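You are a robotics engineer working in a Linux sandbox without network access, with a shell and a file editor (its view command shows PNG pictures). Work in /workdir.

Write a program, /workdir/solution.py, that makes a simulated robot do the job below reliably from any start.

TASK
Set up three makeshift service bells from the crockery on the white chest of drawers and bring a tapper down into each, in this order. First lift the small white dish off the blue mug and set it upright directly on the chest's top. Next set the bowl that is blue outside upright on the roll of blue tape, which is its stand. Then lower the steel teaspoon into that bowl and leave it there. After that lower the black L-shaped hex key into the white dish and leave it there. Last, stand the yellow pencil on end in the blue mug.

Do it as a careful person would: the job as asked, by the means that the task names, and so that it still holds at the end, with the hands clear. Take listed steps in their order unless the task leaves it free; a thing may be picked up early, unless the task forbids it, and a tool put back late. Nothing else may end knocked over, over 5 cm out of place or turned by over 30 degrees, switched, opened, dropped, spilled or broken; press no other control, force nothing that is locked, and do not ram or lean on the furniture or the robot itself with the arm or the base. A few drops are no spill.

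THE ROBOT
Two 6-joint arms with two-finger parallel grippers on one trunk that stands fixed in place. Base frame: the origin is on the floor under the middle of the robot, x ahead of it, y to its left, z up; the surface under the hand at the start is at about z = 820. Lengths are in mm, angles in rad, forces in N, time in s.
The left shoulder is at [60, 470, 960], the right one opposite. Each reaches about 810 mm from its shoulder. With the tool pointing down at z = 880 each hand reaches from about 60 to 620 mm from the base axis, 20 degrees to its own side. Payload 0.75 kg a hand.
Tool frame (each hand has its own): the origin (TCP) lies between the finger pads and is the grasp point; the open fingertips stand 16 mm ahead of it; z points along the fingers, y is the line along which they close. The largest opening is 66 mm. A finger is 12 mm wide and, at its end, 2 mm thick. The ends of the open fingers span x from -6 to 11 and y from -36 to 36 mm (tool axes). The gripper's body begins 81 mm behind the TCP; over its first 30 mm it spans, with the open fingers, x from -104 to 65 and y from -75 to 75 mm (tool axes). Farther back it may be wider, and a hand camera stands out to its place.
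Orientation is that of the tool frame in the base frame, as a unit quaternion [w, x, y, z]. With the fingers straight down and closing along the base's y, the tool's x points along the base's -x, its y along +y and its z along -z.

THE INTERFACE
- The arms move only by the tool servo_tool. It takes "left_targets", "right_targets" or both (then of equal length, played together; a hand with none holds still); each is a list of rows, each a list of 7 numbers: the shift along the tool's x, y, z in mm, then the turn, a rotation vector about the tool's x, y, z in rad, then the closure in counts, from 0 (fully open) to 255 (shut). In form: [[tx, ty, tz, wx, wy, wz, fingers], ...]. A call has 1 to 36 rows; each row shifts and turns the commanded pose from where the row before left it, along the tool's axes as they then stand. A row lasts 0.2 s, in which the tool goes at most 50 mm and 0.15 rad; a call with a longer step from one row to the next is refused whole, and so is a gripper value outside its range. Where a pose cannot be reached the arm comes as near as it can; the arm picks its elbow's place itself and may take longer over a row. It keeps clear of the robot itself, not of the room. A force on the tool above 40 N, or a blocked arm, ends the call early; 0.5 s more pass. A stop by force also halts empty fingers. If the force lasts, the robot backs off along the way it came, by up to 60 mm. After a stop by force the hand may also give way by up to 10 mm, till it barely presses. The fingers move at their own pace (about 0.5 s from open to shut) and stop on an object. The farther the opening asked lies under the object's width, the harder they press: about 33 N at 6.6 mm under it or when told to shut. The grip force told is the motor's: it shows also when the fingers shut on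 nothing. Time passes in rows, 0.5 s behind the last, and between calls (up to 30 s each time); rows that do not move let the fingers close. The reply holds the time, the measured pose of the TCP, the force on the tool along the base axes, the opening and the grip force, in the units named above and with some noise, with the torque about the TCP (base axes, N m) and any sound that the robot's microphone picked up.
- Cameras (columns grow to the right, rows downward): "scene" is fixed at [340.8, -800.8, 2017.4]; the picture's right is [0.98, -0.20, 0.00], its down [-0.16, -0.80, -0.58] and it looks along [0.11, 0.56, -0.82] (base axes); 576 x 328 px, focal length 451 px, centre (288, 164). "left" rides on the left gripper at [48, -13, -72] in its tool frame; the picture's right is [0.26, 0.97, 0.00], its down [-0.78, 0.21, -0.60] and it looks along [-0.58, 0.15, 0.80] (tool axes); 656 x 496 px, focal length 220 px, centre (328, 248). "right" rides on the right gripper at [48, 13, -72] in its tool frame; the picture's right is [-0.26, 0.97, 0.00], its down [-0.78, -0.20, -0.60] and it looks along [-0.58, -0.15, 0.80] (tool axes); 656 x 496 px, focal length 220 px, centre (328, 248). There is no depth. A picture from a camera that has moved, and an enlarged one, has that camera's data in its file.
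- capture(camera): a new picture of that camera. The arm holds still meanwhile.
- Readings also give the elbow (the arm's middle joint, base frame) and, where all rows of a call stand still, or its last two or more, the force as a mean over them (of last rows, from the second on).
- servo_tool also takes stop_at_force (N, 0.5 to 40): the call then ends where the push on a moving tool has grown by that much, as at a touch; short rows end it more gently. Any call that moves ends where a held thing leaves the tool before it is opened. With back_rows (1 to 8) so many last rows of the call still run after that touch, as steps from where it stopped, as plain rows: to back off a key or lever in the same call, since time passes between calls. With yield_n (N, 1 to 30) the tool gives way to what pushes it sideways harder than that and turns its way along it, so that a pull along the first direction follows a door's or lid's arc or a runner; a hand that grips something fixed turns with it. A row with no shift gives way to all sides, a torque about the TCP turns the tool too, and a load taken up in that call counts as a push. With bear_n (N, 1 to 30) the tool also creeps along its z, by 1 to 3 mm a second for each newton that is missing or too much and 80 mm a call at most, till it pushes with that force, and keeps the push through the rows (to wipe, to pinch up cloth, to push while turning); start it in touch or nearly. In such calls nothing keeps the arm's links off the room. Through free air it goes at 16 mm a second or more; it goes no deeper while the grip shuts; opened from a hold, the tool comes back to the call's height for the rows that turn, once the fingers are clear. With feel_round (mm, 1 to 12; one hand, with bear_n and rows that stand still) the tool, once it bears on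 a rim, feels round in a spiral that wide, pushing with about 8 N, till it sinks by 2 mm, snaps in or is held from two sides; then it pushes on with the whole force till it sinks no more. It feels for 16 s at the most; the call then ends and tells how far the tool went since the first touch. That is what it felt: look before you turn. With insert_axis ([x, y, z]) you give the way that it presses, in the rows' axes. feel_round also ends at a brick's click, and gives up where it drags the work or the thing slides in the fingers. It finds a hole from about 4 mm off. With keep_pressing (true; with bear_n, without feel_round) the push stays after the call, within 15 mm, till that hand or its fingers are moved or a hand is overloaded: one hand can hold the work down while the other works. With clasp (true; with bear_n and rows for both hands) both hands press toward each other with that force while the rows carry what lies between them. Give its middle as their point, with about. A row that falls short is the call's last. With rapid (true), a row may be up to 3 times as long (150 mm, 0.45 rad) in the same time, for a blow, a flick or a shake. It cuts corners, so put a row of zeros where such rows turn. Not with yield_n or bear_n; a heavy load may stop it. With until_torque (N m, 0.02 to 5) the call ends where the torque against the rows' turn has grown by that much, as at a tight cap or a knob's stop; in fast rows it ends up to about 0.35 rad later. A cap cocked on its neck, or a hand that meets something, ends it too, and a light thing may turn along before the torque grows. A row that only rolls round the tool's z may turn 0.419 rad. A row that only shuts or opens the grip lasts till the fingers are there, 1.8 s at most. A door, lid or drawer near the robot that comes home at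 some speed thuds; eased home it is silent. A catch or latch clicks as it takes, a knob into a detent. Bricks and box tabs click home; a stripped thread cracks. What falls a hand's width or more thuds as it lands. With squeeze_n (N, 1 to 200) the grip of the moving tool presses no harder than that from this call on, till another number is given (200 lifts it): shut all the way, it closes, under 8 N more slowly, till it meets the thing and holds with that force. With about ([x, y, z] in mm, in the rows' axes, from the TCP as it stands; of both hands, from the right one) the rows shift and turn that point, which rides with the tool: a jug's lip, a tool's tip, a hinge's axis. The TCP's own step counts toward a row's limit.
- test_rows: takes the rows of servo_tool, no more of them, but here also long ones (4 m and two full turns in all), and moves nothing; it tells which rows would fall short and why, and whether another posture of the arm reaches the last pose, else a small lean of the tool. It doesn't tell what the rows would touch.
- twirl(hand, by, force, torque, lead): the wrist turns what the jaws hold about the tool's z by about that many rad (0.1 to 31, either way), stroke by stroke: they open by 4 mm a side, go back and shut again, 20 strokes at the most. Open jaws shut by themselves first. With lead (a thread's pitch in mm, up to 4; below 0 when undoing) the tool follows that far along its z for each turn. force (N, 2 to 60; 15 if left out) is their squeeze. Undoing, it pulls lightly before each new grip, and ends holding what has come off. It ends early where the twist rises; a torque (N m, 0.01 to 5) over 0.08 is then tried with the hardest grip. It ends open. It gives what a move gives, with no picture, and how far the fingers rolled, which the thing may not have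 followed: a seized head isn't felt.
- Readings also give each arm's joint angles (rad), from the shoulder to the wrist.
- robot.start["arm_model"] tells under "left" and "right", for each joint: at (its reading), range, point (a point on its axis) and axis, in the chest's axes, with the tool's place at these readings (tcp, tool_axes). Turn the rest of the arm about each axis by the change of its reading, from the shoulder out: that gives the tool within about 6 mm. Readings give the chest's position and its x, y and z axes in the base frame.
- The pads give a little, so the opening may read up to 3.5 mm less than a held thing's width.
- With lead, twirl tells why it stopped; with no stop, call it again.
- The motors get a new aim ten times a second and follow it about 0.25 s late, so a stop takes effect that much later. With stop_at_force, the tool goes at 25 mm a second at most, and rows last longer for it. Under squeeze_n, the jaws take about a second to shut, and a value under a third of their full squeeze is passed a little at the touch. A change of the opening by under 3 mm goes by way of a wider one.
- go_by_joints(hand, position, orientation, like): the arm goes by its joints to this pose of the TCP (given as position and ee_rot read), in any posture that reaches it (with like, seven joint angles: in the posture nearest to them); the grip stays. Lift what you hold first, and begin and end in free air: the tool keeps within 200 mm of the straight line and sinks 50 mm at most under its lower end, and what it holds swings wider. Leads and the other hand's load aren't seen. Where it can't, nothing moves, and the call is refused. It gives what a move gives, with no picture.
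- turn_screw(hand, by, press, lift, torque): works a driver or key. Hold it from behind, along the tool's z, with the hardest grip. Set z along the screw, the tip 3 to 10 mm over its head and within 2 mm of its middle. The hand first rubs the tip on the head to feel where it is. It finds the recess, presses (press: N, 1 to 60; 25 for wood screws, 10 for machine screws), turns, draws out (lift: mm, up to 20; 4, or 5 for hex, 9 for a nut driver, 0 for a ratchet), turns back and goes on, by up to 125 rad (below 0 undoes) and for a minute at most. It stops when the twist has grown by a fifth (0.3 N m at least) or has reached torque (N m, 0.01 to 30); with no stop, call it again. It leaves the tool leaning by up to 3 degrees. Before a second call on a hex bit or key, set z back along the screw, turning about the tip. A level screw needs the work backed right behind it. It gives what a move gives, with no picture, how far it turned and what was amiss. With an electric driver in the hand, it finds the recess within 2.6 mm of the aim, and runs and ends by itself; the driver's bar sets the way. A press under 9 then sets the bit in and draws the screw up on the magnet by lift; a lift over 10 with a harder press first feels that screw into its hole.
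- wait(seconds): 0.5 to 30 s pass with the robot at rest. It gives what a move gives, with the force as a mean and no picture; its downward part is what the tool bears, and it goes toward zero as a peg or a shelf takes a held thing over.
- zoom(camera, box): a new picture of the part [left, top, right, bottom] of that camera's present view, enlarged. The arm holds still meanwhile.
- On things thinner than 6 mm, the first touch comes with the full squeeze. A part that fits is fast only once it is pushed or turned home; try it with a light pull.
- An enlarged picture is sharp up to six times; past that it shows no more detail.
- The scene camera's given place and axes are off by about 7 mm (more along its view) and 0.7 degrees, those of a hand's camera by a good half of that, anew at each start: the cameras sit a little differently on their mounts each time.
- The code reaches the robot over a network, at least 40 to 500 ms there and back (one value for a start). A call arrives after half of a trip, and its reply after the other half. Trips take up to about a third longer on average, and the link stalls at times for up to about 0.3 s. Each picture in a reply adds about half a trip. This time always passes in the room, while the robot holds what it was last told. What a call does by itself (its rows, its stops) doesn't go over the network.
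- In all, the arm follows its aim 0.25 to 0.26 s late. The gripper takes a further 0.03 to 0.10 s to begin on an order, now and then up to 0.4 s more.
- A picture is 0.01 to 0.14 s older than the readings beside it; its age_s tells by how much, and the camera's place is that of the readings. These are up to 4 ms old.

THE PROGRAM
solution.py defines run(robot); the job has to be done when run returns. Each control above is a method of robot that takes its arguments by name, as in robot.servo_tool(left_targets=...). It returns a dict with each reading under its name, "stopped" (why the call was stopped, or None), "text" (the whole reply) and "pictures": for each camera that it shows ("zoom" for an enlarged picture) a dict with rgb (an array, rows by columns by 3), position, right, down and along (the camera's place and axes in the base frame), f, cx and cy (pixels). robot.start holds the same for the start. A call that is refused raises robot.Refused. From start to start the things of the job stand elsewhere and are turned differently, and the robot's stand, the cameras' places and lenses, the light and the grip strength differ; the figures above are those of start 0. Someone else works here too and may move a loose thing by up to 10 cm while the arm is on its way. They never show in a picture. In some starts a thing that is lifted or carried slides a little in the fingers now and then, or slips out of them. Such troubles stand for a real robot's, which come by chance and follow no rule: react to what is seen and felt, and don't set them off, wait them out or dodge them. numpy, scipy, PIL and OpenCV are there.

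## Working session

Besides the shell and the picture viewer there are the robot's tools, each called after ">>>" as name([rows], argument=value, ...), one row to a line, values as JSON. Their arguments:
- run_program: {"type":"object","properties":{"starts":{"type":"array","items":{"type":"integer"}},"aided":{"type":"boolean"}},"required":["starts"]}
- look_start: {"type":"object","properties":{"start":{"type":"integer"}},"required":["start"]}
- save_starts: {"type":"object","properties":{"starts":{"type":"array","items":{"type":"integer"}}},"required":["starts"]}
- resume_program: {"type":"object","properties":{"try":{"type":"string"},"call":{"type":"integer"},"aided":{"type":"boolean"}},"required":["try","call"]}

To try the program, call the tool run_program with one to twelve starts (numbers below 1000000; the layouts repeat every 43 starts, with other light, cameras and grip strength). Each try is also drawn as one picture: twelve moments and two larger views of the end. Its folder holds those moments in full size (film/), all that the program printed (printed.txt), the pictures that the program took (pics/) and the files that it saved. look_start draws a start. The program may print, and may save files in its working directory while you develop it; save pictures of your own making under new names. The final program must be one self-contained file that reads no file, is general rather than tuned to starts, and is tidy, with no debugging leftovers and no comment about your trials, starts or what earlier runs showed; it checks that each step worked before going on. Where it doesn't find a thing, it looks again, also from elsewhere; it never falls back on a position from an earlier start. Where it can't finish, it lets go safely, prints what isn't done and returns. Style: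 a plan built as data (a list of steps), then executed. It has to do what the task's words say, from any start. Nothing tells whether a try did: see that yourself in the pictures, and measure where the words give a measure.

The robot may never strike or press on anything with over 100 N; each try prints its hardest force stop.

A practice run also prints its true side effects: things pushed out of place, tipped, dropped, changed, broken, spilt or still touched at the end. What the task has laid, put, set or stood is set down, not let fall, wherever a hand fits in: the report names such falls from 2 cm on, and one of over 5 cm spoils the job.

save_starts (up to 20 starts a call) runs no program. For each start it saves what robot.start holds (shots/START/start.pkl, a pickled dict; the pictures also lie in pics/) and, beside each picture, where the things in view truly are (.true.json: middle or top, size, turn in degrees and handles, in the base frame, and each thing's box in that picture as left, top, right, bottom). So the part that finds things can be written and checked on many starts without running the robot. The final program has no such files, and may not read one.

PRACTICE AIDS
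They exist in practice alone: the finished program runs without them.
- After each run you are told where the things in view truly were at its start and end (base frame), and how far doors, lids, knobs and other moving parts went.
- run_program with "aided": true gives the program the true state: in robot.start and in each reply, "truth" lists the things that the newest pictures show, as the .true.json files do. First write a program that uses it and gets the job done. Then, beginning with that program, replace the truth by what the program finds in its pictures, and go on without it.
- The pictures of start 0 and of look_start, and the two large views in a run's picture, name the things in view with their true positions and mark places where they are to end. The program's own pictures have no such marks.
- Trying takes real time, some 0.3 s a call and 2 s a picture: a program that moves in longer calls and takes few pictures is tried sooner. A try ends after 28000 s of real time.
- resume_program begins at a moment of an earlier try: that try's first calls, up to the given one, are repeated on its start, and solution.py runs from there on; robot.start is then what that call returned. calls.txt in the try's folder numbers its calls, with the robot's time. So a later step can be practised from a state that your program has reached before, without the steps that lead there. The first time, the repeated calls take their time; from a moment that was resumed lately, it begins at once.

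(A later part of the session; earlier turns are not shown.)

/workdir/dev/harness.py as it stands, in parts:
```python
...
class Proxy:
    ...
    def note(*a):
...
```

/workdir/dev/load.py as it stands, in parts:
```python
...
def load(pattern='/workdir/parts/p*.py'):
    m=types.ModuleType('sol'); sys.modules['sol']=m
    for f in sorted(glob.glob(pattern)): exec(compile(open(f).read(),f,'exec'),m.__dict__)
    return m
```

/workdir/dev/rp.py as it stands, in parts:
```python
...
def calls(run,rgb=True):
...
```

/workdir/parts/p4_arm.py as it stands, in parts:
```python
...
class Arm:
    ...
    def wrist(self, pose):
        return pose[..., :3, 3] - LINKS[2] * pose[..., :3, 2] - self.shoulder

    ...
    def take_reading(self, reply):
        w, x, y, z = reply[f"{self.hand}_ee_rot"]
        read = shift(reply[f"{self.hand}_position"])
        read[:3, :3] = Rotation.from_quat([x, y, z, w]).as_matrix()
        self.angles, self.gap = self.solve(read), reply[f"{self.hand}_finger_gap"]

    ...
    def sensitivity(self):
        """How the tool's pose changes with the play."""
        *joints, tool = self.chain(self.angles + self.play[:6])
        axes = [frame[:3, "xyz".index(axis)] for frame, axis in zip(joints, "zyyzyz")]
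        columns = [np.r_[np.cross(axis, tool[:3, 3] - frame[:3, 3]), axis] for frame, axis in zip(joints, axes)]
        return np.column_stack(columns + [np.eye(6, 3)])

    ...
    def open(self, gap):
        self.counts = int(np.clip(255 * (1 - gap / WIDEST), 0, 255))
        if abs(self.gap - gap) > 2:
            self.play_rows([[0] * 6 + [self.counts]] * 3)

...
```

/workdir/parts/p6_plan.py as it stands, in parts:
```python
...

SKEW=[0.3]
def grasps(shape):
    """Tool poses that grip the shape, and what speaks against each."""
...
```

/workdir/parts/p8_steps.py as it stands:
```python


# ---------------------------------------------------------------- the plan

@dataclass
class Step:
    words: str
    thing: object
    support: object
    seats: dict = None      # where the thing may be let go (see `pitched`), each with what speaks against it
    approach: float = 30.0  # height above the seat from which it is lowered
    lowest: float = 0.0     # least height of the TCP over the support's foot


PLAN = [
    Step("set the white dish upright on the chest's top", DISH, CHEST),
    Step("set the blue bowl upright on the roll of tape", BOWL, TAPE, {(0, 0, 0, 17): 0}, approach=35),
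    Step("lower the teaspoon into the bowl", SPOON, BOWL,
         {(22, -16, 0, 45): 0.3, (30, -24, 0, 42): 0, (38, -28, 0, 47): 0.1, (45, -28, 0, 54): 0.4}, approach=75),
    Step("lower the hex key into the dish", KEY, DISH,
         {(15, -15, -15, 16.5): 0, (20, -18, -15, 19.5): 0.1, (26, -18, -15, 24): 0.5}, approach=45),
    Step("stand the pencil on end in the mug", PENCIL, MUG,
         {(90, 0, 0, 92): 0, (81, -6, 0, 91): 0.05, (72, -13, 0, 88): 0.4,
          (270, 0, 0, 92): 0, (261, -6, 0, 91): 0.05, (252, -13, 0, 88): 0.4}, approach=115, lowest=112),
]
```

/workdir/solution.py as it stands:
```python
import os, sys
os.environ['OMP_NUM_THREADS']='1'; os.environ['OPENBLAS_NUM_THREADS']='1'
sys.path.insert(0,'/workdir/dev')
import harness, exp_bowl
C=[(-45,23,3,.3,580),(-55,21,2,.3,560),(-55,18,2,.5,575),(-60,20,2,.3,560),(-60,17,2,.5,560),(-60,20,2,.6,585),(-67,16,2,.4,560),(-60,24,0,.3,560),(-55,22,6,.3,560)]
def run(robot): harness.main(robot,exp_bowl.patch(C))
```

```bash
cd /workdir && cat parts/p85_survey.py parts/p9_job.py
```

```text
# ---------------------------------------------------------------- surveying

RESTS = {   # what else than the top a thing may rest on, and in which poses (see `pitched`)
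    DISH: (MUG, [(0, 0, 0, 94)]),
    BOWL: (TAPE, [(0, 0, 0, 17), (8, -5, 0, 20), (15, -9, 0, 22), (22, -13, 0, 25)]),
    SPOON: (BOWL, [(34, -30, 0, 42), (28, -22, 0, 42), (40, -34, 0, 48)]),
    KEY: (DISH, [(15, -17, -15, 16), (165, -17, 15, 21)]),
    PENCIL: (MUG, [(56, -21, 0, 76), (72, -17, 0, 88), (90, -4, 0, 93), (236, -15, 0, 80), (252, -10, 0, 90),
                   (270, 4, 0, 93)]),
}
ROUND_THINGS, SLIM_THINGS = (MUG, DISH, BOWL, TAPE, BOTTLE), (PENCIL, KEY, SPOON)
LYING = spread(7, 7, 0.5, 0.003, 0.003, 0.06)       # doubt about a thing that rests level
LEANING = spread(7, 7, 4, 0.1, 0.1, 0.1)            # and about one that may not
SURE, LIKELY = 0.7, 0.45                            # qualities of a sighting


class SceneCamera:
    """The fixed camera. Its pose is set right by the chest's top, which is level and of known size."""

    def __init__(self, robot):
        self.robot, self.top = robot, None

    def view(self):
        wide = self.robot.capture(camera="scene")["pictures"]["scene"]
        first = self.top is None
        if first:
            self.pose, self.top = camera_pose(wide), shift(550, 100, TOP)
            seen = search(View(wide, self.pose, self.top), CHEST, [shift(0, 0, TOP)],
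                          level_grid(self.top[:3, 3], (200, 450), 5), self.doubt(), count=6)
            if seen.quality < LIKELY / 2:
                self.top = None
                raise Setback("the chest does not show")
            self.top = seen.pose
        tiles = [self.robot.zoom(camera="scene", box=box)["pictures"]["zoom"]
                 for box in self.boxes(View(wide, self.pose, self.top))]
        view = View(joined(wide, tiles), self.pose, self.top)
        if first:
            self.level(view)
        return view

    def doubt(self):
        """What the camera's error makes of the top's pose."""
        about = lever(self.top[:3, 3] - self.pose[:3, 3])
        return about @ spread(6, 6, 8, 0.008, 0.008, 0.008) @ about.T + spread(20, 20, 0.1, 1e-4, 1e-4, 1e-4)

    def level(self, view):
        seen = best_fit(view, CHEST, self.top, self.doubt(), 12).pose
        pose = shift(view.eye) @ inverse(shift(-seen[:3, 3]) @ seen) @ shift(-view.eye) @ view.pose
        top = pose @ inverse(view.pose) @ seen
        way = UP + 0.5 * pose[2, 2] * pose[:3, 2]
        lift = shift(way * (TOP - top[2, 3]) / way[2])
        self.top, self.pose = lift @ top, lift @ pose
        view.pose = self.pose

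    def boxes(self, view):
        """Parts of the view that show the top and what stands on it at 1.25 mm a pixel."""
        spots = place(self.top, level_grid((-10, 0), HALF_TOP + (15, 0), 30))
        pixels = view.project(np.vstack([spots, spots[spots[:, 0] > self.top[0, 3] - 120] + 110 * UP]))
        whole = np.array(view.open.shape[::-1])
        u, v = pixels[sample(view.open, pixels) > 0].T
        width, height = size = whole * 1.25 * view.f / np.linalg.norm(self.top[:3, 3] - view.eye)
        boxes = []
        for top in np.linspace(v.min(), v.max() - height, int(np.ptp(v) / height + 0.95)):
            row = u[(v >= top) & (v <= top + height)]
            count = int(np.ptp(row) / width + 0.9)
            lefts = np.linspace(row.min(), row.max() - width, count)
            for left in lefts if count > 1 else [(row.min() + row.max() - width) / 2]:
                corner = np.clip((left, top), 0, whole - size)
                boxes.append([int(number) for number in (*corner, *corner + size)])
        return boxes


def doubt_about(pose):
    return LYING if min(lean(pose), np.pi - lean(pose)) < 3 * DEG else LEANING


def seen_near(view, table, shape, pose, within=6):
    """The best sighting of the shape within some millimetres of the pose."""
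    mask = table.mask(view, shape, pose)
    turns = [0] if isinstance(shape, Round) else np.arange(-9, 10, 3) * DEG
    poses = likely_poses(view, shape, pose @ turn("z", turns), level_grid((0, 0), (within, within), 2), mask, 1)
    return best_of(fit(view, shape, near, doubt_about(pose), 4, mask) for near in [pose] + poses)


def seen_on_top(view, table, shape):
    """The best sighting of the shape anywhere that the mapped things leave open."""
    mask = table.bare(view, shape)
    if shape is SPOON:
        for other in set(table.things) & {KEY, PENCIL}:
            view.cover(place(table.things[other], other.hull), 2, mask)
    offsets = level_grid(table.top[:3, 3], HALF_TOP, 3 if isinstance(shape, Round) else 2.5)
    seen = search(view, shape, shift(0, 0, TOP) @ shape.lies, offsets, LYING, mask)
    if shape in (DISH, BOWL) and seen.quality < SURE:
        tilts = shift(0, 0, TOP) @ HEADINGS[::2, None] @ pitched([(12, 0, 0, 7), (24, 0, 0, 14)])
        askew = search(view, shape, tilts.reshape(-1, 4, 4), level_grid(table.top[:3, 3], HALF_TOP, 6), LEANING, mask)
        seen = askew if askew.quality > max(seen.quality + 0.2, SURE) else seen
    seen.support *= min(1.0, seen.share / shape.least_share)
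    return seen


def seen_stacked(view, table, shape):
    """The best sighting of the shape on or in the thing that it may rest on, or of the mug under the dish."""
    if shape is MUG:
        dish = search(view, DISH, [shift(0, 0, TOP + 94)], level_grid(table.top[:3, 3], HALF_TOP, 3), LYING)
        if dish.quality > LIKELY:
            mug = seen_near(view, table.changed(DISH, dish.pose), MUG, shift(0, 0, -94) @ dish.pose, 8)
            mug.share += dish.share * dish.quality
            return mug
    if shape not in RESTS or RESTS[shape][0] not in table.things:
        return Sighting(None)
    support, rests = RESTS[shape]
    bases = shift(table.things[support][:3, 3]) @ turn("z", np.arange(72) * 5 * DEG)[:, None] @ pitched(rests)
    if isinstance(shape, Round):
        level = seen_near(view, table, shape, bases[0, 0], 8)
        if level.quality > SURE or len(rests) == 1:
            return level
        bases = bases[::3]
    mask = table.mask(view, shape, bases[0, 0])
    poses = likely_poses(view, shape, bases.reshape(-1, 4, 4), level_grid((0, 0), (9, 9), 3), mask, 4)
    return best_of(fit(view, shape, near, LEANING, 6, mask) for near in poses)


def seen_anywhere(view, table, shape, before):
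    """Searches the likelier kind of place first; the other has to look clearly better to win."""
    searches = [seen_stacked, seen_on_top]
    if isinstance(shape, Slim) and (before.pose is None or before.pose[2, 3] < TOP + 10):
        searches.reverse()
    first = best_of([searches[0](view, table, shape), before])
    enough = LIKELY + 0.1 if searches[0] is seen_on_top else SURE
    second = searches[1](view, table, shape) if first.quality < enough else first
    return second if second.quality > max(first.quality + 0.15, LIKELY) else first


def with_handle(view, table):
    """The mug's pose, turned so that its handle lies where blue shows, or else where it would be hidden."""
    pose = table.things[MUG]
    mask = table.mask(view, MUG, pose) * (1 - view.within(place(pose, MUG.hull)))
    handles = place(pose @ HEADINGS, along_polyline(MUG.handle[1:-1], 6))
    pixels = view.project(handles)
    seen = sample(mask, pixels)
    scores = ((sample(view.colour("blue"), pixels) * seen).sum(1) + 1.5) / (seen.sum(1) + 3)
    scores += (np.roll(scores, 1) + np.roll(scores, -1)) / 2 + np.linalg.norm(handles[:, 0] - view.eye, axis=1) / 2000
    return pose @ HEADINGS[scores.argmax()]


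def update_map(view, table, shapes):
    """Puts the shapes on the map where the view shows them, and returns those that it doesn't show."""
    seen = {shape: seen_near(view, table, shape, table.things[shape]) if shape in table.things else Sighting(None)
            for shape in shapes}
    unsure = [shape for shape in shapes if seen[shape].quality < (LIKELY if shape is BOTTLE else SURE)]
    for shape in unsure:
        table.things.pop(shape, None)
    for shape in shapes:
        if shape in unsure:
            seen[shape] = seen_anywhere(view, table, shape, seen[shape])
        if seen[shape].quality > LIKELY:
            table.things[shape] = seen[shape].pose
    for shape in shapes:
        if shape in (DISH, BOWL) and table.overlap(shape, RESTS[shape][0]):
            stacked = seen_stacked(view, table, shape)
            table.things[shape] = stacked.pose if stacked.quality > LIKELY else table.things[shape]
        elif shape is MUG and MUG in table.things:
            table.things[MUG] = with_handle(view, table)
    note("map", seen, unsure)
    return [shape for shape in shapes if shape not in table.things]


# ---------------------------------------------------------------- doing it

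HELD = spread(4, 1.5, 4, 0.06, 0.1, 0.06)   # doubt about a held thing, in the tool's axes
ATTEMPTS = 8                                # for each step


class Job:
    def __init__(self, robot):
        self.arms = [Arm(robot, hand) for hand in ("left", "right")]
        self.camera = SceneCamera(robot)
        self.table = None

    def go(self, arm, pose):
        arm.travel(route(self.table, arm, pose) if self.table else [pose])

    def park(self):
        for arm in self.arms:
            if apart(arm.pose, arm.home) > 60:
                self.go(arm, arm.home)

    # Looking

    def look(self, arm):
        """A view from the hand. It sets the arm's pose right, and that of crockery in the fingers."""
        view = arm.view(self.table.top)
        if arm.load and isinstance(arm.load[0], Round):
            shape, hold = arm.load
            about = lever(arm.held[:3, 3] - arm.pose[:3, 3]) @ np.kron(np.eye(2), arm.pose[:3, :3])
            seen = best_fit(view, shape, arm.held, about @ HELD @ about.T, 24)
            note("load", shape.name, "%.2f %.2f" % (seen.support, seen.share), difference(inverse(arm.pose) @ seen.pose, hold) * [1, 1, 1, 57, 57, 57], "gap", arm.gap)
            if seen.support > 0.6:
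                arm.load = shape, inverse(arm.pose) @ seen.pose
        if arm.load:
            view.cover(place(arm.held, arm.load[0].hull), 12)
        arm.locate(view, self.table.landmarks(view))
        return view

    def wake(self, arm):
        """Opens the hand. Its first look is taken from high above the things, as its pose is still in doubt."""
        arm.open(WIDEST)
        if not arm.calibrated:
            self.go(arm, shift(365, 140 * arm.side, 1135) @ turn("z", -0.8 * arm.side) @ turn("y", np.pi - 0.25))
            self.look(arm)

    def lookouts(self, places):
        """Views from the hands: of these places first, then of the whole top."""
        for target in places + list(place(self.table.top, [(-30, y, 0) for y in (320, 110, -110, -320)])):
            arm = min(self.arms, key=lambda arm: np.linalg.norm(target - arm.shoulder))
            x, y, _ = target - arm.shoulder
            height = 40 if BOTTLE in self.table.things else 150
            pose = shift(arm.shoulder) @ turn("z", np.arctan2(y, x)) @ shift(min(np.hypot(x, y) - 150, 450), 0, height)
            pose = pose @ turn("y", np.pi - 0.2)
            if hand_gap(self.table, arm, pose[None], WIDEST)[0] < 20:
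                pose = arm.raised(pose, 70)
            self.wake(arm)
            self.go(arm, pose)
            note("LOOKOUT", target)
            yield self.look(arm)
            self.park()

    def survey(self):
        """Maps the things with the scene camera, and looks from the hands for those that it doesn't show."""
        self.park()
        scene = self.camera.view()
        self.table = self.table or Table(self.camera.top)
        before = dict(self.table.things)
        for shapes in (ROUND_THINGS, SLIM_THINGS):
            missing = update_map(scene, self.table, shapes)
            self.table.things.update({shape: before[shape] for shape in missing if shape in before})
            if BOTTLE in missing and BOTTLE in before:
                missing.remove(BOTTLE)
            places = [before[shape][:3, 3] for shape in missing if shape in before]
            for view in self.lookouts(places) if missing else ():
                missing = update_map(view, self.table, missing)
                if not missing:
                    break
        self.park()
        note("TRUTH", self.table)

    def check_support(self, arm, view, support):
        """Finds the support anew; where the hand's view doesn't show it, in the scene camera's."""
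        pose = self.table.things[support]
        seen = seen_near(view, self.table, support, pose, 12)
        note("find", support.name, seen, pose)
        if seen.quality < SURE or seen.share < 0.4:
            view = self.camera.view()
            view.cover(place(arm.held, arm.load[0].hull), 6)
            seen = seen_near(view, self.table, support, pose)
            note("find", support.name, seen, pose)
            if seen.quality > LIKELY:
                return
            seen = seen_on_top(view, self.table, support)
        if seen.quality > SURE:
            self.table.things[support] = seen.pose

    # Handling

    def pick(self, arm, shape, grasp):
        things, crockery = self.table.things, isinstance(shape, Round)
        grip = inverse(lying(shape, things[shape])) @ grasp
        self.wake(arm)
        self.go(arm, arm.raised(grasp, 75))
        for height, opening in ((42, WIDEST), (25 if crockery else 14, shape.opening)):
            view = self.look(arm)
            seen = seen_near(view, self.table, shape, things[shape], 12)
            note("find", shape.name, seen, things[shape])
            if seen.quality < LIKELY:
                update_map(view, self.table, [shape])
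                raise Setback(f"the {shape.name} is not where it was")
            things[shape] = seen.pose
            grasp = lying(shape, seen.pose) @ grip
            arm.open(opening)
            arm.steer(arm.raised(grasp, height))
            arm.settle(arm.raised(grasp, height), 3.0, 3)
        if crockery:
            arm.steer(arm.raised(grasp, 10))
            arm.settle(grasp)
        else:
            arm.touch_down(grasp, 11, 14)
        arm.shut()
        note("shut", arm.gap, difference(arm.pose, grasp) * [1, 1, 1, 57, 57, 57])
        if not shape.thickness[0] < arm.gap < shape.thickness[1]:
            raise Setback(f"the fingers have no sound grip on the {shape.name}")
        arm.load = shape, inverse(grasp) @ things.pop(shape)
        arm.travel([arm.raised(grasp, 50)])
        arm.settle(arm.raised(grasp, 45), 12.0, 2)
        self.look(arm)
        if arm.gap < shape.thickness[0]:
            raise Setback(f"the {shape.name} has slid in the fingers")

    def hover(self, arm, goal):
        """Brings the load over the best of the goal's poses, and returns that one."""
        shape, hold = arm.load
        turning = Rotation.from_matrix(goal.poses[:, :3, :3] @ arm.held[:3, :3].T).magnitude()
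        goal = replace(goal, costs=goal.costs + 0.2 * turning)
        cost, end, _ = best_release(self.table, arm, shape, hold[None], 0, goal, slack=8)
        if not np.isfinite(cost):
            raise Setback(f"the {shape.name} can't be set down as it is held")
        self.go(arm, arm.raised(goal.poses[end] @ inverse(hold), goal.approach + 15))
        return goal.poses[end]

    def lower(self, arm, end, approach):
        """Lowers the load till it is borne, lets go and takes the hand away."""
        shape = arm.load[0]
        for _ in range(2):
            arm.settle(arm.raised(end @ inverse(arm.load[1]), approach), 3.0, 4)
            self.look(arm)
        release = end @ inverse(arm.load[1])
        for height in np.linspace(approach, 14, int(approach / 25) + 2)[1:]:
            arm.steer(arm.raised(release, height))
        arm.settle(arm.raised(release, 14), 3.0, 2)
        arm.touch_down(release, 11, 3 if shape in (KEY, SPOON) else 20)
        note("release", difference(arm.pose, release) * [1, 1, 1, 57, 57, 57])
        self.table.things[shape], arm.load = end, None
        arm.open(shape.opening)
        if shape is PENCIL:
            arm.travel([arm.pose @ shift(0, 0, -45)])

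    def put_on_top(self, arm, spot):
        goal = on_top(self.table, arm.load[0], spot)
        self.lower(arm, self.hover(arm, goal), goal.approach)

    def put_into(self, arm, step):
        for _ in range(3):
            expected = self.table.things[step.support]
            end = self.hover(arm, into(self.table, step))
            self.check_support(arm, self.look(arm), step.support)
            found = self.table.things[step.support]
            if apart(found, expected) < 15 and lean(end @ inverse(arm.held)) < 8 * DEG:
                return self.lower(arm, shift(found[:3, 3] - expected[:3, 3]) @ end, step.approach)
        raise Setback(f"the {step.thing.name} doesn't come into line with the {step.support.name}")

    def let_go(self, arm, origin):
        """Sets down what the hand still holds, best where it came from, and takes the hand clear."""
        if arm.load:
            for spot in [origin, *islice(free_spots(self.table, arm.load[0], [arm], [1]), 8)]:
                with suppress(Setback):
                    if arm.load:
                        self.put_on_top(arm, spot)
        if arm.load:
            arm.touch_down(arm.pose, 0, arm.held[2, 3] - TOP + 20)
            arm.load = None
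        if arm.gap < 25:
            arm.open(30)
        arm.travel([arm.raised(arm.pose, 60)])

    def attempt(self, step):
        """One move toward the step's end. Tells whether there was any to make."""
        if not {step.thing, step.support} - {CHEST} <= set(self.table.things):
            return False
        move = choose_move(self.table, self.arms, step, PLAN[PLAN.index(step) + 1:])
        if move.arm is None:
            return False
        note("MOVE", step.thing.name, move.arm.hand, "%.1f" % move.cost, move.spot, "tilt %.0f" % (180 - lean(move.grasp) / DEG))
        origin = np.r_[self.table.things[step.thing][:2, 3], TOP]
        try:
            self.pick(move.arm, step.thing, move.grasp)
            if move.spot is None:
                self.put_into(move.arm, step)
            else:
                self.put_on_top(move.arm, move.spot)
        except Setback as setback:
            note("SETBACK", setback)
            print(f"Setback: {setback}.")
        finally:
            self.let_go(move.arm, origin)
        return True

    def left_to_do(self):
        return [step for step in PLAN if not (self.table and self.table.rests_on(step.thing, step.support))]

    def run(self):
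        """Surveys and makes one move at a time, always for the first step that the survey doesn't show done."""
        spent = Counter()
        while True:
            try:
                self.survey()
                steps = self.left_to_do()
                if not steps or spent[steps[0].words] >= ATTEMPTS:
                    return steps
                spent[steps[0].words] += 1 if self.attempt(steps[0]) else ATTEMPTS / 2
            except Setback as setback:
                note("SETBACK", setback)
                print(f"Setback: {setback}.")
                spent[None] += 1
                if spent[None] >= ATTEMPTS:
                    return self.left_to_do()


def run(robot):
    steps = Job(robot).run()
    for step in steps:
        print(f"Not done: {step.words}.")
    if not steps:
        print("The three bells are set up, each with its tapper.")
```

```bash
cd /workdir && cat dev/exp_bowl.py dev/tplan.py dev/ed.py dev/load.py dev/rp.py dev/looks.py; ls runs | tail -30; ls runs/012*/ | head -30
```

```text
import numpy as np
def patch(cases):
  def p(S,px,note):
    DEG=S.DEG; B=S.BOWL
    def run(job):
        job.survey(); job.attempt(S.PLAN[0]); job.survey(); home=np.r_[job.table.things[B][:2,3],820]; B.reach=592; B.thickness=(1,16)
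        def tb():
            t=px.truth['cereal bowl']; return np.array(t['centre']),t['tilt'],t['yaw']
        for tilt,depth,dfl,k,D in cases:
            r=np.interp(68-depth,B.section[4:,1],B.section[4:,0]); B.grips=[(r,68-depth,np.arctan2(73.3-r,depth)/DEG+dfl,tilt)]; S.SKEW[0]=k
            opts=[(abs(np.linalg.norm(a.wrist(g))-D)/10+c/4,a,g) for a in job.arms for g,c in zip(*S.picks(job.table,a,B))]
            if not opts: note('R',tilt,depth,'infeasible'); continue
            _,arm,g=min(opts,key=lambda o:o[0]); out=['R t%d d%d f%d k%.1f D%.0f:'%(tilt,depth,dfl,k,np.linalg.norm(arm.wrist(g)))]; P=job.table.things[B]; h0=S.inverse(g)@P
            def st(): out.append('| gap %.1f t%.0f seen %s'%(arm.gap,tb()[1],np.rint(S.difference(arm.load[1],h0)*[1,1,1,57,57,57]).astype(int)))
            try:
                job.pick(arm,B,g); st(); up=arm.raised(g,90); w=S.unit(arm.wrist(g)*[1,1,0])
                arm.travel([up,S.shift(-w*30)@up,up]); px.wait(seconds=8); job.look(arm); st(); job.put_on_top(arm,home)
            except S.Setback as e: out.append(str(e))
            note(*out); job.let_go(arm,home); job.park(); S.update_map(job.camera.view(),job.table,[B])
        return []
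    S.Job.run=run
  return p
import sys; sys.path.insert(0,'/workdir/dev'); from tsurvey import *; from tr import truth
from multiprocessing import Pool
np.set_printoptions(precision=0)
def setup(i):
    r=Fake(); r.start=pickle.load(open(f'/workdir/shots/{i}/start.pkl','rb')); return true_table(truth(i)),[S.Arm(r,h) for h in('left','right')]
def one(i):
    t,arms=setup(i); out=[]; t0=time.time()
    for k,step in enumerate(S.PLAN):
        for n in range(3):
            m=S.choose_move(t,arms,step,S.PLAN[k+1:])
            if m.arm is None: out.append(step.thing.name+' NONE'); break
            rel=m.end@S.inverse(S.lying(step.thing,t.things[step.thing]))@m.grasp; D=lambda p:np.linalg.norm(m.arm.wrist(p))
            if m.cost>1.2 or step.thing is S.BOWL: out.append('%s%s %.1f t%.0f/%.0f D%.0f/%.0f'%(step.thing.name[:3],m.arm.hand[0].upper(),m.cost,180-S.lean(m.grasp)/S.DEG,180-S.lean(rel)/S.DEG,D(m.grasp),D(rel))+'>'*(m.spot is not None))
            t=t.changed(step.thing,m.end)
            if m.spot is None or k==0: break
    return '%d (%.0fs) '%(i,time.time()-t0)+' | '.join(out)
if __name__=='__main__':
    for l in Pool(2).imap(one,[int(a) for a in sys.argv[1:]] or range(32)): print(l,flush=True)
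def sub(p,a,b):
    p='/workdir/parts/'+p; s=open(p).read(); assert s.count(a)==1,(p,s.count(a),a); open(p,'w').write(s.replace(a,b))
def cut(p,a,b,new):
    p='/workdir/parts/'+p; s=open(p).read(); i=s.index(a); j=s.index(b,i) if b else len(s); open(p,'w').write(s[:i]+new+s[j:])
import glob,types,sys
def load(pattern='/workdir/parts/p*.py'):
    m=types.ModuleType('sol'); sys.modules['sol']=m
    for f in sorted(glob.glob(pattern)): exec(compile(open(f).read(),f,'exec'),m.__dict__)
    return m
"""Replays a logged run offline."""
import pickle,glob,cv2,numpy as np,os
def calls(run,rgb=True):
    d=glob.glob(f'/workdir/runs/{run}')[0]; f=open(d+'/calls.pkl','rb'); out=[]
    while True:
        try: out.append(pickle.load(f))
        except (EOFError,pickle.UnpicklingError): break
    files=sorted(glob.glob(d+'/pics/*.png'),key=lambda f:(int(os.path.basename(f).split('_')[0]),f)); k=0
    for c in out:
        for cam in sorted(c[3]['pictures']):
            if k<len(files): c[3]['pictures'][cam]['file']=files[k]; assert cam in files[k][-10:],(cam,files[k])
            k+=1
    return d,out
def full(d,c):
    n,name,kw,r=c; r=dict(r); r['pictures']={k:dict(p,rgb=np.ascontiguousarray(cv2.imread(p['file'])[:,:,::-1])) for k,p in r['pictures'].items()}
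    return r
def pic(run,n):
    d,c=calls(run); return list(full(d,c[n])['pictures'].values())[0]['rgb']
class End(BaseException): pass
class Replay:
    class Refused(Exception): pass
    def __init__(s,run,stop=10**9):
        s.d,s.c=calls(run); s.start=full(s.d,s.c[0]); s.n=0; s.stop=stop; s.truth={t['name']:t for t in s.start.get('truth',[])}
    def __getattr__(s,name):
        def call(**kw):
            s.n+=1
            if s.n>=len(s.c) or s.n>s.stop: raise End('end')
            if s.c[s.n][1]!=name: raise End('diverged at %d: %s, logged %s'%(s.n,name,s.c[s.n][1]))
            r=full(s.d,s.c[s.n])
            for t in r.get('truth',[]): s.truth[t['name']]=t
            return r
        return call
import sys,numpy as np,cv2
from load import load
S=sys.modules.get('sol') or load()
from rp import *; from harness import tpose,N; from mos import mosaic
S.note=lambda *a:None
np.set_printoptions(precision=1,suppress=True,linewidth=200)
ALL=(S.DISH,S.BOWL,S.TAPE,S.MUG,S.BOTTLE,S.SPOON,S.KEY,S.PENCIL)
class Fake: pass
def true_table(T): return S.Table(S.shift(T['white chest top']['top']),{s:tpose(S,T,s) for s in ALL if N[s.name] in T and T[N[s.name]]['tilt']<6})
def looks(run):
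    d,C=calls(run); f=Fake(); f.start=full(d,C[0]); arms={h:S.Arm(f,h) for h in('left','right')}; T={}
    for c in C:
        n,name,kw,r=c
        for t in r.get('truth',[]): T[t['name']]=t
        if 'left_position' in r:
            for a in arms.values(): a.take_reading(r)
        if name=='capture' and kw['camera']!='scene':
            a=arms[kw['camera']]; f.capture=lambda camera:full(d,c); t=true_table(T); v=a.view(t.top)
            a.locate(v,S.Table(t.top,{s:P for s,P in t.things.items() if P[2,3]<=825 or s is S.DISH}).landmarks(v))
            yield n,a,v,t,dict(T)
def ortho(v,P,xs,ys,z,k=4):
    X,Y=np.meshgrid(np.arange(*xs,1/k),np.arange(*ys,1/k)); pts=np.stack([X,Y,np.broadcast_to(z,X.shape)],-1) if not isinstance(z,str) else np.stack([X,0*X,-Y],-1)
    uv=v.project(S.place(P,pts.reshape(-1,3))).reshape(*X.shape,2).astype(np.float32)
    im=cv2.remap(v.rgb,uv,None,cv2.INTER_CUBIC)
    for x in range(int(np.ceil(xs[0]/10))*10,xs[1],10): im[:(8 if x%50 else 20),int((x-xs[0])*k)]=(255,0,0)
    for y in range(int(np.ceil(ys[0]/10))*10,ys[1],10): im[int((y-ys[0])*k),:(8 if y%50 else 20)]=(255,0,0)
    return im
def draw(v,items,im=None,col=(255,0,0)):
    im=v.rgb.copy() if im is None else im
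    for s,P in items:
        if P is None: continue
        for u in v.edges(s,P,v.open)[1]: cv2.circle(im,(int(u[0]*16),int(u[1]*16)),14,col,-1,cv2.LINE_AA,4)
    return im
006_start4
006_start5
006_start6
006_start7
006_start8
006_start9
007_start0
008_start0
008_start1
008_start2
008_start3
009_start0
009_start1
009_start10
009_start11
009_start12
009_start2
009_start3
009_start4
009_start5
009_start6
009_start7
009_start9
010_start21
010_start30
010_start64
011_start1
011_start3
012_start16
012_start9
runs/012_start16/:
calls.pkl
calls.txt
film
film.png
notes.txt
pics
printed.txt
solution.py

runs/012_start9/:
calls.pkl
calls.txt
film
film.png
notes.txt
pics
printed.txt
solution.py
```

```bash
cd /workdir && git init -q . 2>/dev/null; printf 'runs/\nshots/\npics/\nout/\nstart0/\n__pycache__/\n' > .gitignore; mv parts/p8_steps.py parts/p7_steps.py; mv parts/p85_survey.py parts/p8_survey.py
cat > dev/build.py <<'E'
"""Joins the parts into the self-contained program, without the development notes."""
import glob,re,ast,sys
src='\n\n\n'.join(open(f).read().strip('\n') for f in sorted(glob.glob('/workdir/parts/p*.py')))+'\n'
src=src.replace('SKEW=[0.3]\n','').replace('SKEW[0]','0.3')
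src=''.join(l for l in src.splitlines(True) if not re.match(r'\s*note\(',l))
src=re.sub(r'\n{4,}','\n\n\n',src)
assert 'note(' not in src; ast.parse(src)
open(sys.argv[1] if len(sys.argv)>1 else '/workdir/solution.py','w').write(src)
print(src.count('\n'),'lines; long:',[i+1 for i,l in enumerate(src.splitlines()) if len(l)>120])
E
python dev/build.py && grep -n "def note" -r parts; git add -A >/dev/null; git -c user.name=a -c user.email=a@b commit -qm base; cat dev/kin.py; grep -c STOP runs/*/notes.txt | grep -v ':0'; python - <<'E'
import sys; sys.path.insert(0,'dev')
from rp import *
d,C=calls('012_start16')
k=0
for n,name,kw,r in C:
    if r.get('stopped'):
        k+=1
        if k<3: print(n,r['text'][:1500]); print(list(r))
E
```

```text
1601 lines; long: [195, 212, 226, 309, 1121]
import numpy as np
from scipy.spatial.transform import Rotation as Rot
def unit(v):
    v=np.asarray(v,float); return v/np.linalg.norm(v,axis=-1,keepdims=True)
def rot(v): return Rot.from_rotvec(v).as_matrix()
def rotvec(R): return Rot.from_matrix(R).as_rotvec()
def q2R(q): return Rot.from_quat([q[1],q[2],q[3],q[0]]).as_matrix()
def R2q(R):
    x,y,z,w=Rot.from_matrix(R).as_quat(); return [float(w),float(x),float(y),float(z)]
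DOWN=np.diag([-1.,1,-1])
SH={'left':np.array([60,470,960.]),'right':np.array([60,-470,960.])}
L1,L2,L3,BEND=305.9,300.,200.,0.197
def tool(az,tilt,roll=0.):
    "az heading, tilt outward from vertical, roll about tool z"
    return rot([0,0,az])@rot([0,-tilt,0])@DOWN@rot([0,0,roll])
def ik(side,p,R):
    w=p-L3*R[:,2]-SH[side]; az=np.arctan2(w[1],w[0]); r=np.hypot(w[0],w[1]); d=np.linalg.norm(w)
    c=(d*d-L1*L1-L2*L2)/(2*L1*L2)
    if abs(c)>1: return None
    bend=np.arccos(c); a=np.arctan2(r,w[2])-np.arctan2(L2*np.sin(bend),L1+L2*np.cos(bend))
    F=tool(az,np.pi-(a+bend)); M=F.T@R
    q6=np.arccos(np.clip(M[2,2],-1,1)); q5=np.arctan2(M[1,2],M[0,2]); q7=np.arctan2(M[2,1],-M[2,0])
    s=1 if side=='right' else -1
    return np.array([s*az,a-BEND,0,bend+BEND,s*q5,q6,s*q7]),d
def fk(side,q):
    s=1 if side=='right' else -1
    az=s*q[0]; a=q[1]+BEND; b=a+q[3]-BEND; e=np.array([np.cos(az),np.sin(az),0]); z=np.array([0,0,1.])
    w=SH[side]+L1*(np.sin(a)*e+np.cos(a)*z)+L2*(np.sin(b)*e+np.cos(b)*z)
    R=tool(az,np.pi-b)@rot([0,0,s*q[4]])@rot([0,q[5],0])@rot([0,0,s*q[6]])
    return w+L3*R[:,2],R
runs/011_start1/notes.txt:2
runs/012_start16/notes.txt:25
runs/012_start9/notes.txt:26
59 clock: 101.0
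left_position: [74.9, 222.7, 1040.0]
left_ee_rot: [0.048, 0.607, 0.793, -0.03]
left_ft_force: [-0.3, -0.2, -0.3]
left_ft_torque: [0.0, 0.0, 0.01]
left_finger_gap: 66.1
left_grip_force: 0.0
left_joint angles: [1.539, -0.438, 0.0, 2.07, -0.037, 1.401, 0.237]
left_elbow: [59.6, 541.4, 1256.8]
right_position: [570.0, 0.1, 885.3]
right_ee_rot: [0.389, -0.375, 0.841, -0.027]
right_ft_force: [-0.5, -0.7, 1.0]
right_ft_torque: [-0.01, 0.41, -0.22]
right_finger_gap: 10.1
right_grip_force: 33.3
right_joint angles: [0.843, 0.908, 0.0, 0.911, -0.578, 0.67, 0.34]
right_elbow: [246.1, -266.5, 1096.2]
right joints allow a turn about the tool's z of: [2.618, -3.316]
chest position: [-0.1, 0.0, 960.0]
chest axes: [[1.0, 0.0, -0.0001], [0.0, 1.0, 0.0], [0.0001, 0.0, 1.0]]
stops so far: 1, the hardest at 40 N
stopped in row 4 (right hand): the force on the tool passed its limit at 40 N (the readings are from after the stop); the commanded pose is now the measured one
['stopped', 'text', 'clock', 'left_position', 'left_ee_rot', 'left_ft_force', 'left_ft_torque', 'left_finger_gap', 'left_grip_force', 'left_joint angles', 'left_elbow', 'right_position', 'right_ee_rot', 'right_ft_force', 'right_ft_torque', 'right_finger_gap', 'right_grip_force', 'right_joint angles', 'right_elbow', "right joints allow a turn about the tool's z of", 'chest position', 'chest axes', 'stops so far', 'stopped in row 4 (right hand)', 'truth', 'pictures']
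60 clock: 102.8
left_position: [74.9, 222.7, 1040.0]
left_ee_rot: [0.048, 0.607, 0.793, -0.03]
left_ft_force: [0.1, -1.3, -0.2]
left_ft_torque: [-0.01, -0.03, 0.03]
left_finger_gap: 66.1
left_grip_force: 0.0
left_joint angles: [1.539, -0.438, 0.0, 2.07, -0.037, 1.401, 0.237]
left_elbow: [59.6, 541.4, 1256.8]
right_position: [569.1, -0.3, 884.3]
right_ee_rot: [0.389, -0.378, 0.84, -0.029]
right_ft_force: [10.9, 12.4, 1.1]
right_ft_torque: [-0.18, 0.28, -0.25]
right_finger_gap: 10.1
right_grip_force: 33.4
right_joint angles: [0.843, 0.906, 0.0, 0.916, -0.585, 0.668, 0.34]
right_elbow: [240.3, -268.2, 1095.2]
right joints allow a turn about the tool's z of: [2.618, -3.316]
chest position: [-0.2, 0.0, 960.0]
chest axes: [[1.0, 0.0, 0.0], [0.0, 1.0, 0.0], [0.0, 0.0, 1.0]]
stops so far: 2, the hardest at 40 N
stopped in row 6 (right hand): the force on the tool passed its limit at 40 N (the readings are from after the stop); the commanded pose is now the measured one
['stopped', 'text', 'clock', 'left_position', 'left_ee_rot', 'left_ft_force', 'left_ft_torque', 'left_finger_gap', 'left_grip_force', 'left_joint angles', 'left_elbow', 'right_position', 'right_ee_rot', 'right_ft_force', 'right_ft_torque', 'right_finger_gap', 'right_grip_force', 'right_joint angles', 'right_elbow', "right joints allow a turn about the tool's z of", 'chest position', 'chest axes', 'stops so far', 'stopped in row 6 (right hand)', 'truth', 'pictures']bash: git: command not found
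bash: git: command not found
```

```bash
cd /workdir && mkdir -p bak && cp -r parts bak/parts_a && cat > /tmp/fr.py <<'E'
import sys; sys.path.insert(0,'/workdir/dev')
from rp import *; from load import load
S=load(); S.note=lambda *a:None
np.set_printoptions(precision=2,suppress=True,linewidth=220)
class F: pass
def rows(run):
    d,C=calls(run); f=F(); f.start=C[0][3]; arms={h:S.Arm(f,h) for h in('left','right')}
    for n,name,kw,r in C:
        if name!='servo_tool': continue
        h='left' if 'left_targets' in kw else 'right'; a=arms[h]; q0=a.angles.copy(); a.take_reading(r)
        J=a.sensitivity()[:,:6].copy(); J[:3]/=1000
        w=np.r_[r[h+'_ft_force'],r[h+'_ft_torque']]
        yield n,h,q0,a.angles.copy(),J,w,J.T@w,r,kw[h+'_targets'],np.linalg.norm(a.wrist(a.pose))
if __name__=='__main__':
    lo,hi=int(sys.argv[2]),int(sys.argv[3])
    for n,h,q0,q,J,w,tau,r,t,D in rows(sys.argv[1]):
        if lo<=n<=hi: print(n,h[0],len(t),'D%.0f'%D,'gap%.0f'%r[h+'_finger_gap'],'dq',np.round((q-q0)*57.3,1),'F',np.round(w[:3]),'tau',tau,(r['stopped'] or '')[:18])
E
python /tmp/fr.py 012_start16 40 110
```

```text
40 r 3 D525 gap30 dq [-0.   0.  -0.   0.3  0.2  0. ] F [-9. -3.  2.] tau [ 0.55 -0.47  1.87 -0.02  1.38 -0.07] 
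41 r 3 D535 gap30 dq [ 0.  -2.5 -4.1 -0.1  8.4  0.9] F [ 0.  0. -8.] tau [ 0.07  4.16  2.32 -0.2   0.03 -0.07] 
42 r 2 D544 gap30 dq [ 0.  -0.4 -3.6 -0.2  5.9  1.1] F [ 1.  1. -8.] tau [ 0.25  4.34  2.17  0.06 -0.2  -0.  ] 
43 r 23 D364 gap30 dq [ 70.1 -60.5  53.7 -10.1  12.  -46.6] F [ 1. 13.  3.] tau [-0.1   0.04 -4.13 -0.28 -3.04  0.03] 
49 r 3 D364 gap66 dq [-0.  -0.   0.1  0.1  0.1 -0.4] F [-0. 12.  3.] tau [ 0.24 -0.13 -3.85 -0.08 -2.69  0.01] 
50 r 19 D571 gap66 dq [-43.2  69.1 -66.8 -27.  -36.8   4.1] F [-17. -19.  -0.] tau [-2.    0.59  4.67  0.35  4.16  0.07] 
52 r 5 D568 gap66 dq [-0.2  2.4  1.5 -1.5 -3.8  1.8] F [2. 4. 6.] tau [ 0.84 -3.65 -2.78 -0.22 -0.85  0.05] 
54 r 3 D568 gap36 dq [-0.1  0.1  0.1  0.8 -0.1 -1. ] F [-6. -5.  3.] tau [ 0.03 -1.5   0.38 -0.04  0.92 -0.01] 
55 r 3 D568 gap36 dq [ 0.1  1.7 -0.1 -2.  -1.3  2.4] F [-4. -5.  4.] tau [-1.21 -2.39 -0.34 -0.19  0.85  0.07] 
56 r 3 D567 gap36 dq [ 0.1  1.3  0.5 -0.4 -1.8  0.5] F [-5. -3.  4.] tau [ 0.46 -2.48 -0.53 -0.12  0.57 -0.03] 
57 r 2 D567 gap36 dq [-0.1  1.  -0.1 -1.4 -1.3  1.5] F [-17. -18.   4.] tau [-1.5  -0.59  3.71  0.32  3.37  0.07] 
58 r 7 D567 gap10 dq [ 0.   0.3 -0.1  0.1 -0.   0.7] F [-11. -13.   2.] tau [-1.56 -0.24  2.62  0.36  2.36  0.2 ] 
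59 r 4 D567 gap10 dq [ 0.1 -1.1 -0.   4.1  5.  -4.2] F [-0. -1.  1.] tau [-0.34 -0.35  0.04  0.28  0.35  0.25] stopped in row 4 (
60 r 7 D567 gap10 dq [ 0.1 -0.1  0.5 -0.4 -0.2  0. ] F [11. 12.  1.] tau [ 0.94 -1.69 -3.68 -0.2  -2.24  0.12] stopped in row 6 (
61 r 11 D567 gap10 dq [ 0.  -0.1 -0.2  0.9  0.8 -1.3] F [-8. -9. -2.] tau [-0.62  2.09  3.11  0.38  1.55  0.05] stopped in row 11 
62 r 4 D567 gap10 dq [-0.1 -0.2 -0.3 -0.8 -0.5  1. ] F [  8.  10. -14.] tau [ 1.34  9.27  3.46  1.1  -0.5   0.19] 
63 r 4 D570 gap10 dq [ 0.1 -0.  -1.5 -1.2 -0.9  0.9] F [ 14.  17. -17.] tau [ 1.65 10.72  3.08  1.02 -1.34  0.12] 
64 r 2 D569 gap10 dq [-0.1 -0.   0.8  0.2 -0.4  0.3] F [-14. -17.  -4.] tau [-1.83  4.    5.97  0.63  3.37  0.05] stopped in row 2 (
65 r 13 D570 gap10 dq [ 0.1 -0.  -0.5 -0.6  0.3  0.7] F [ 4.  4. -0.] tau [ 0.6   0.08 -0.82  0.14 -0.74  0.08] stopped in row 10 
66 r 20 D569 gap10 dq [ 0.1 -0.2  0.3  0.6 -0.  -1.3] F [2. 3. 0.] tau [ 0.79 -0.44 -0.78  0.14 -0.59  0.08] stopped in row 19 
67 r 5 D532 gap10 dq [ 3.9 -9.5 16.9 -8.1 -2.7 11.1] F [17. 22. -9.] tau [ 1.51  4.42 -2.8   0.21 -3.14  0.27] 
68 r 2 D531 gap10 dq [ 0.1 -0.6  0.6 -1.4 -1.3  1.7] F [18. 22. -9.] tau [ 1.13  4.62 -2.72  0.15 -2.95  0.26] 
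69 r 2 D530 gap10 dq [ 0.  -0.2  0.2 -0.7 -0.3  0.9] F [16. 21. -8.] tau [ 1.9   4.31 -2.56  0.26 -2.9   0.27] 
71 r 4 D529 gap10 dq [-1.5 -1.1  0.7  8.9 -2.8 -5.3] F [16. 22. -8.] tau [ 2.51  4.22 -2.79  0.18 -2.9   0.11] 
73 r 5 D529 gap10 dq [ 0.   0.6 -0.1 -0.6  0.3  0.8] F [ -7. -12.   0.] tau [-2.3   0.45  3.03  0.39  1.89  0.24] 
74 r 3 D527 gap10 dq [ 0.1  1.   0.7 -1.7 -0.9  1.8] F [2. 2. 3.] tau [-0.29 -2.04 -1.84  0.03 -0.38  0.24] 
75 r 2 D527 gap10 dq [ 0.2  0.1  0.  -0.3 -0.2  0.3] F [-12. -15.  -0.] tau [-1.17  1.29  4.82  0.6   2.63  0.12] 
76 r 2 D528 gap10 dq [-0.1  0.  -0.5  0.8  0.1 -1.1] F [-12. -16.  -1.] tau [-1.44  1.81  5.2   0.56  2.74  0.07] 
77 r 2 D526 gap10 dq [ 0.  -0.   0.7 -0.3 -0.4  0.9] F [1. 4. 2.] tau [ 1.25 -1.03 -1.32  0.14 -0.58  0.13] 
78 r 2 D526 gap10 dq [-0.   0.2 -0.1  0.1 -0.2 -0.1] F [1. 2. 4.] tau [ 0.27 -2.17 -1.72  0.12 -0.4   0.26] 
79 r 2 D526 gap10 dq [ 0.   0.3  0.1 -0.5 -0.2  0.5] F [-0.  1.  3.] tau [ 0.43 -2.02 -1.33  0.15 -0.22  0.23] 
80 r 2 D526 gap10 dq [-0.   0.2  0.  -0.3 -0.3  0.3] F [0. 1. 3.] tau [ 0.14 -1.95 -1.35  0.1  -0.2   0.2 ] 
81 r 2 D525 gap10 dq [-0.  -0.   0.3 -0.4 -0.4  0.2] F [2. 3. 4.] tau [ 0.19 -2.65 -2.18 -0.03 -0.47  0.19] 
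82 r 2 D525 gap10 dq [ 0.   0.1  0.1 -0.8 -0.4  0.7] F [2. 3. 6.] tau [ 0.15 -3.62 -2.89 -0.12 -0.61  0.19] 
83 r 2 D525 gap10 dq [-0.   0.   0.1 -0.4 -0.3  0.4] F [1. 3. 6.] tau [ 0.67 -3.57 -2.58 -0.06 -0.48  0.15] 
84 r 2 D525 gap10 dq [ 0.   0.1 -0.1 -0.2 -0.1  0.2] F [-1. -0.  8.] tau [-0.03 -4.64 -2.62 -0.13 -0.15  0.19] 
85 r 2 D525 gap10 dq [ 0.   0.   0.   0.4 -0.1 -1.4] F [-2. -4. -0.] tau [-0.57 -0.08  0.81 -0.1   0.22 -0.1 ] 
86 r 3 D524 gap36 dq [ 0.   0.   0.1 -0.2  0.2  0.4] F [-1. -0.  1.] tau [ 0.53 -0.83 -0.42 -0.14 -0.36 -0.14] 
87 r 4 D535 gap36 dq [-0.1 -3.3 -4.   7.5  7.2 -9.7] F [ 2.  2. -8.] tau [-0.13  5.22  2.73  0.48  0.28  0.08] 
88 r 17 D357 gap36 dq [ 41.7 -63.8  51.6  26.5  44.3  -8.8] F [ 1. 13.  2.] tau [-0.09  0.07 -3.91 -0.44 -2.97  0.03] 
94 l 12 D542 gap66 dq [ 40.9  33.9 -53.8  -1.9  10.8  12.7] F [-11.  11. -12.] tau [-0.24  2.34  5.56 -0.02  3.28 -0.05] 
96 l 14 D569 gap66 dq [ -1.9  39.  -13.1  45.3 -52.4 -72.1] F [-15.  18.   0.] tau [ 2.67  0.32  4.09 -0.4   3.85 -0.06] 
98 l 4 D564 gap66 dq [-0.2  1.6  2.8  4.8 -3.8 -5.7] F [ 0. -1.  5.] tau [-0.13 -3.38 -2.12  0.35 -0.13 -0.06] 
100 l 3 D563 gap36 dq [ 0.   0.1  0.3  0.3 -0.3 -0.1] F [-0.  1.  4.] tau [ 0.6  -2.63 -1.35  0.25  0.27 -0.08] 
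101 l 3 D560 gap36 dq [ 0.2  0.8  1.8  3.5 -1.6 -4. ] F [ 3. -5.  5.] tau [-1.11 -3.62 -3.05  0.35 -0.81 -0.12] 
102 l 3 D559 gap36 dq [-0.1  1.3  0.4  2.1 -0.8 -2.7] F [ 1. -1.  5.] tau [ 0.3  -3.09 -1.98  0.34  0.02 -0.06] 
103 l 2 D559 gap36 dq [-0.1  0.9  0.1  1.2 -0.7 -1.4] F [-0.  0.  4.] tau [ 0.11 -2.88 -1.58  0.46  0.2   0.11] 
104 l 7 D558 gap11 dq [-0.   0.1  0.5  1.1 -0.3 -0.4] F [ 3. -3.  5.] tau [ 0.02 -3.79 -2.89  0.5  -0.47  0.02] 
105 l 5 D563 gap10 dq [ 0.1 -1.3 -2.8 -9.1  4.3 10.2] F [  5.  -7. -12.] tau [-1.31  8.08  3.51 -0.62 -0.5   0.26] 
106 l 3 D562 gap10 dq [ 0.  -2.6  0.9  1.  -0.8 -1.7] F [ 21. -25.  -8.] tau [-2.85  4.82 -2.15  0.08 -3.3   0.14] 
108 l 4 D566 gap10 dq [-0.1 -3.4 -2.2 -7.7  5.7 10.1] F [  5.  -4. -13.] tau [-0.28  8.53  4.23 -0.65  0.02  0.26] 
109 l 3 D543 gap10 dq [-0.  -6.2 10.8  3.7 -3.3 -5.1] F [ 19. -22.  -5.] tau [-2.4   3.7  -3.02  0.27 -3.23  0.14] 
110 l 3 D566 gap10 dq [ -0.    4.2 -10.7  -3.7   3.1   5.1] F [-18.  22.  -5.] tau [ 2.96  2.73  6.42 -0.36  4.41  0.27] 
```

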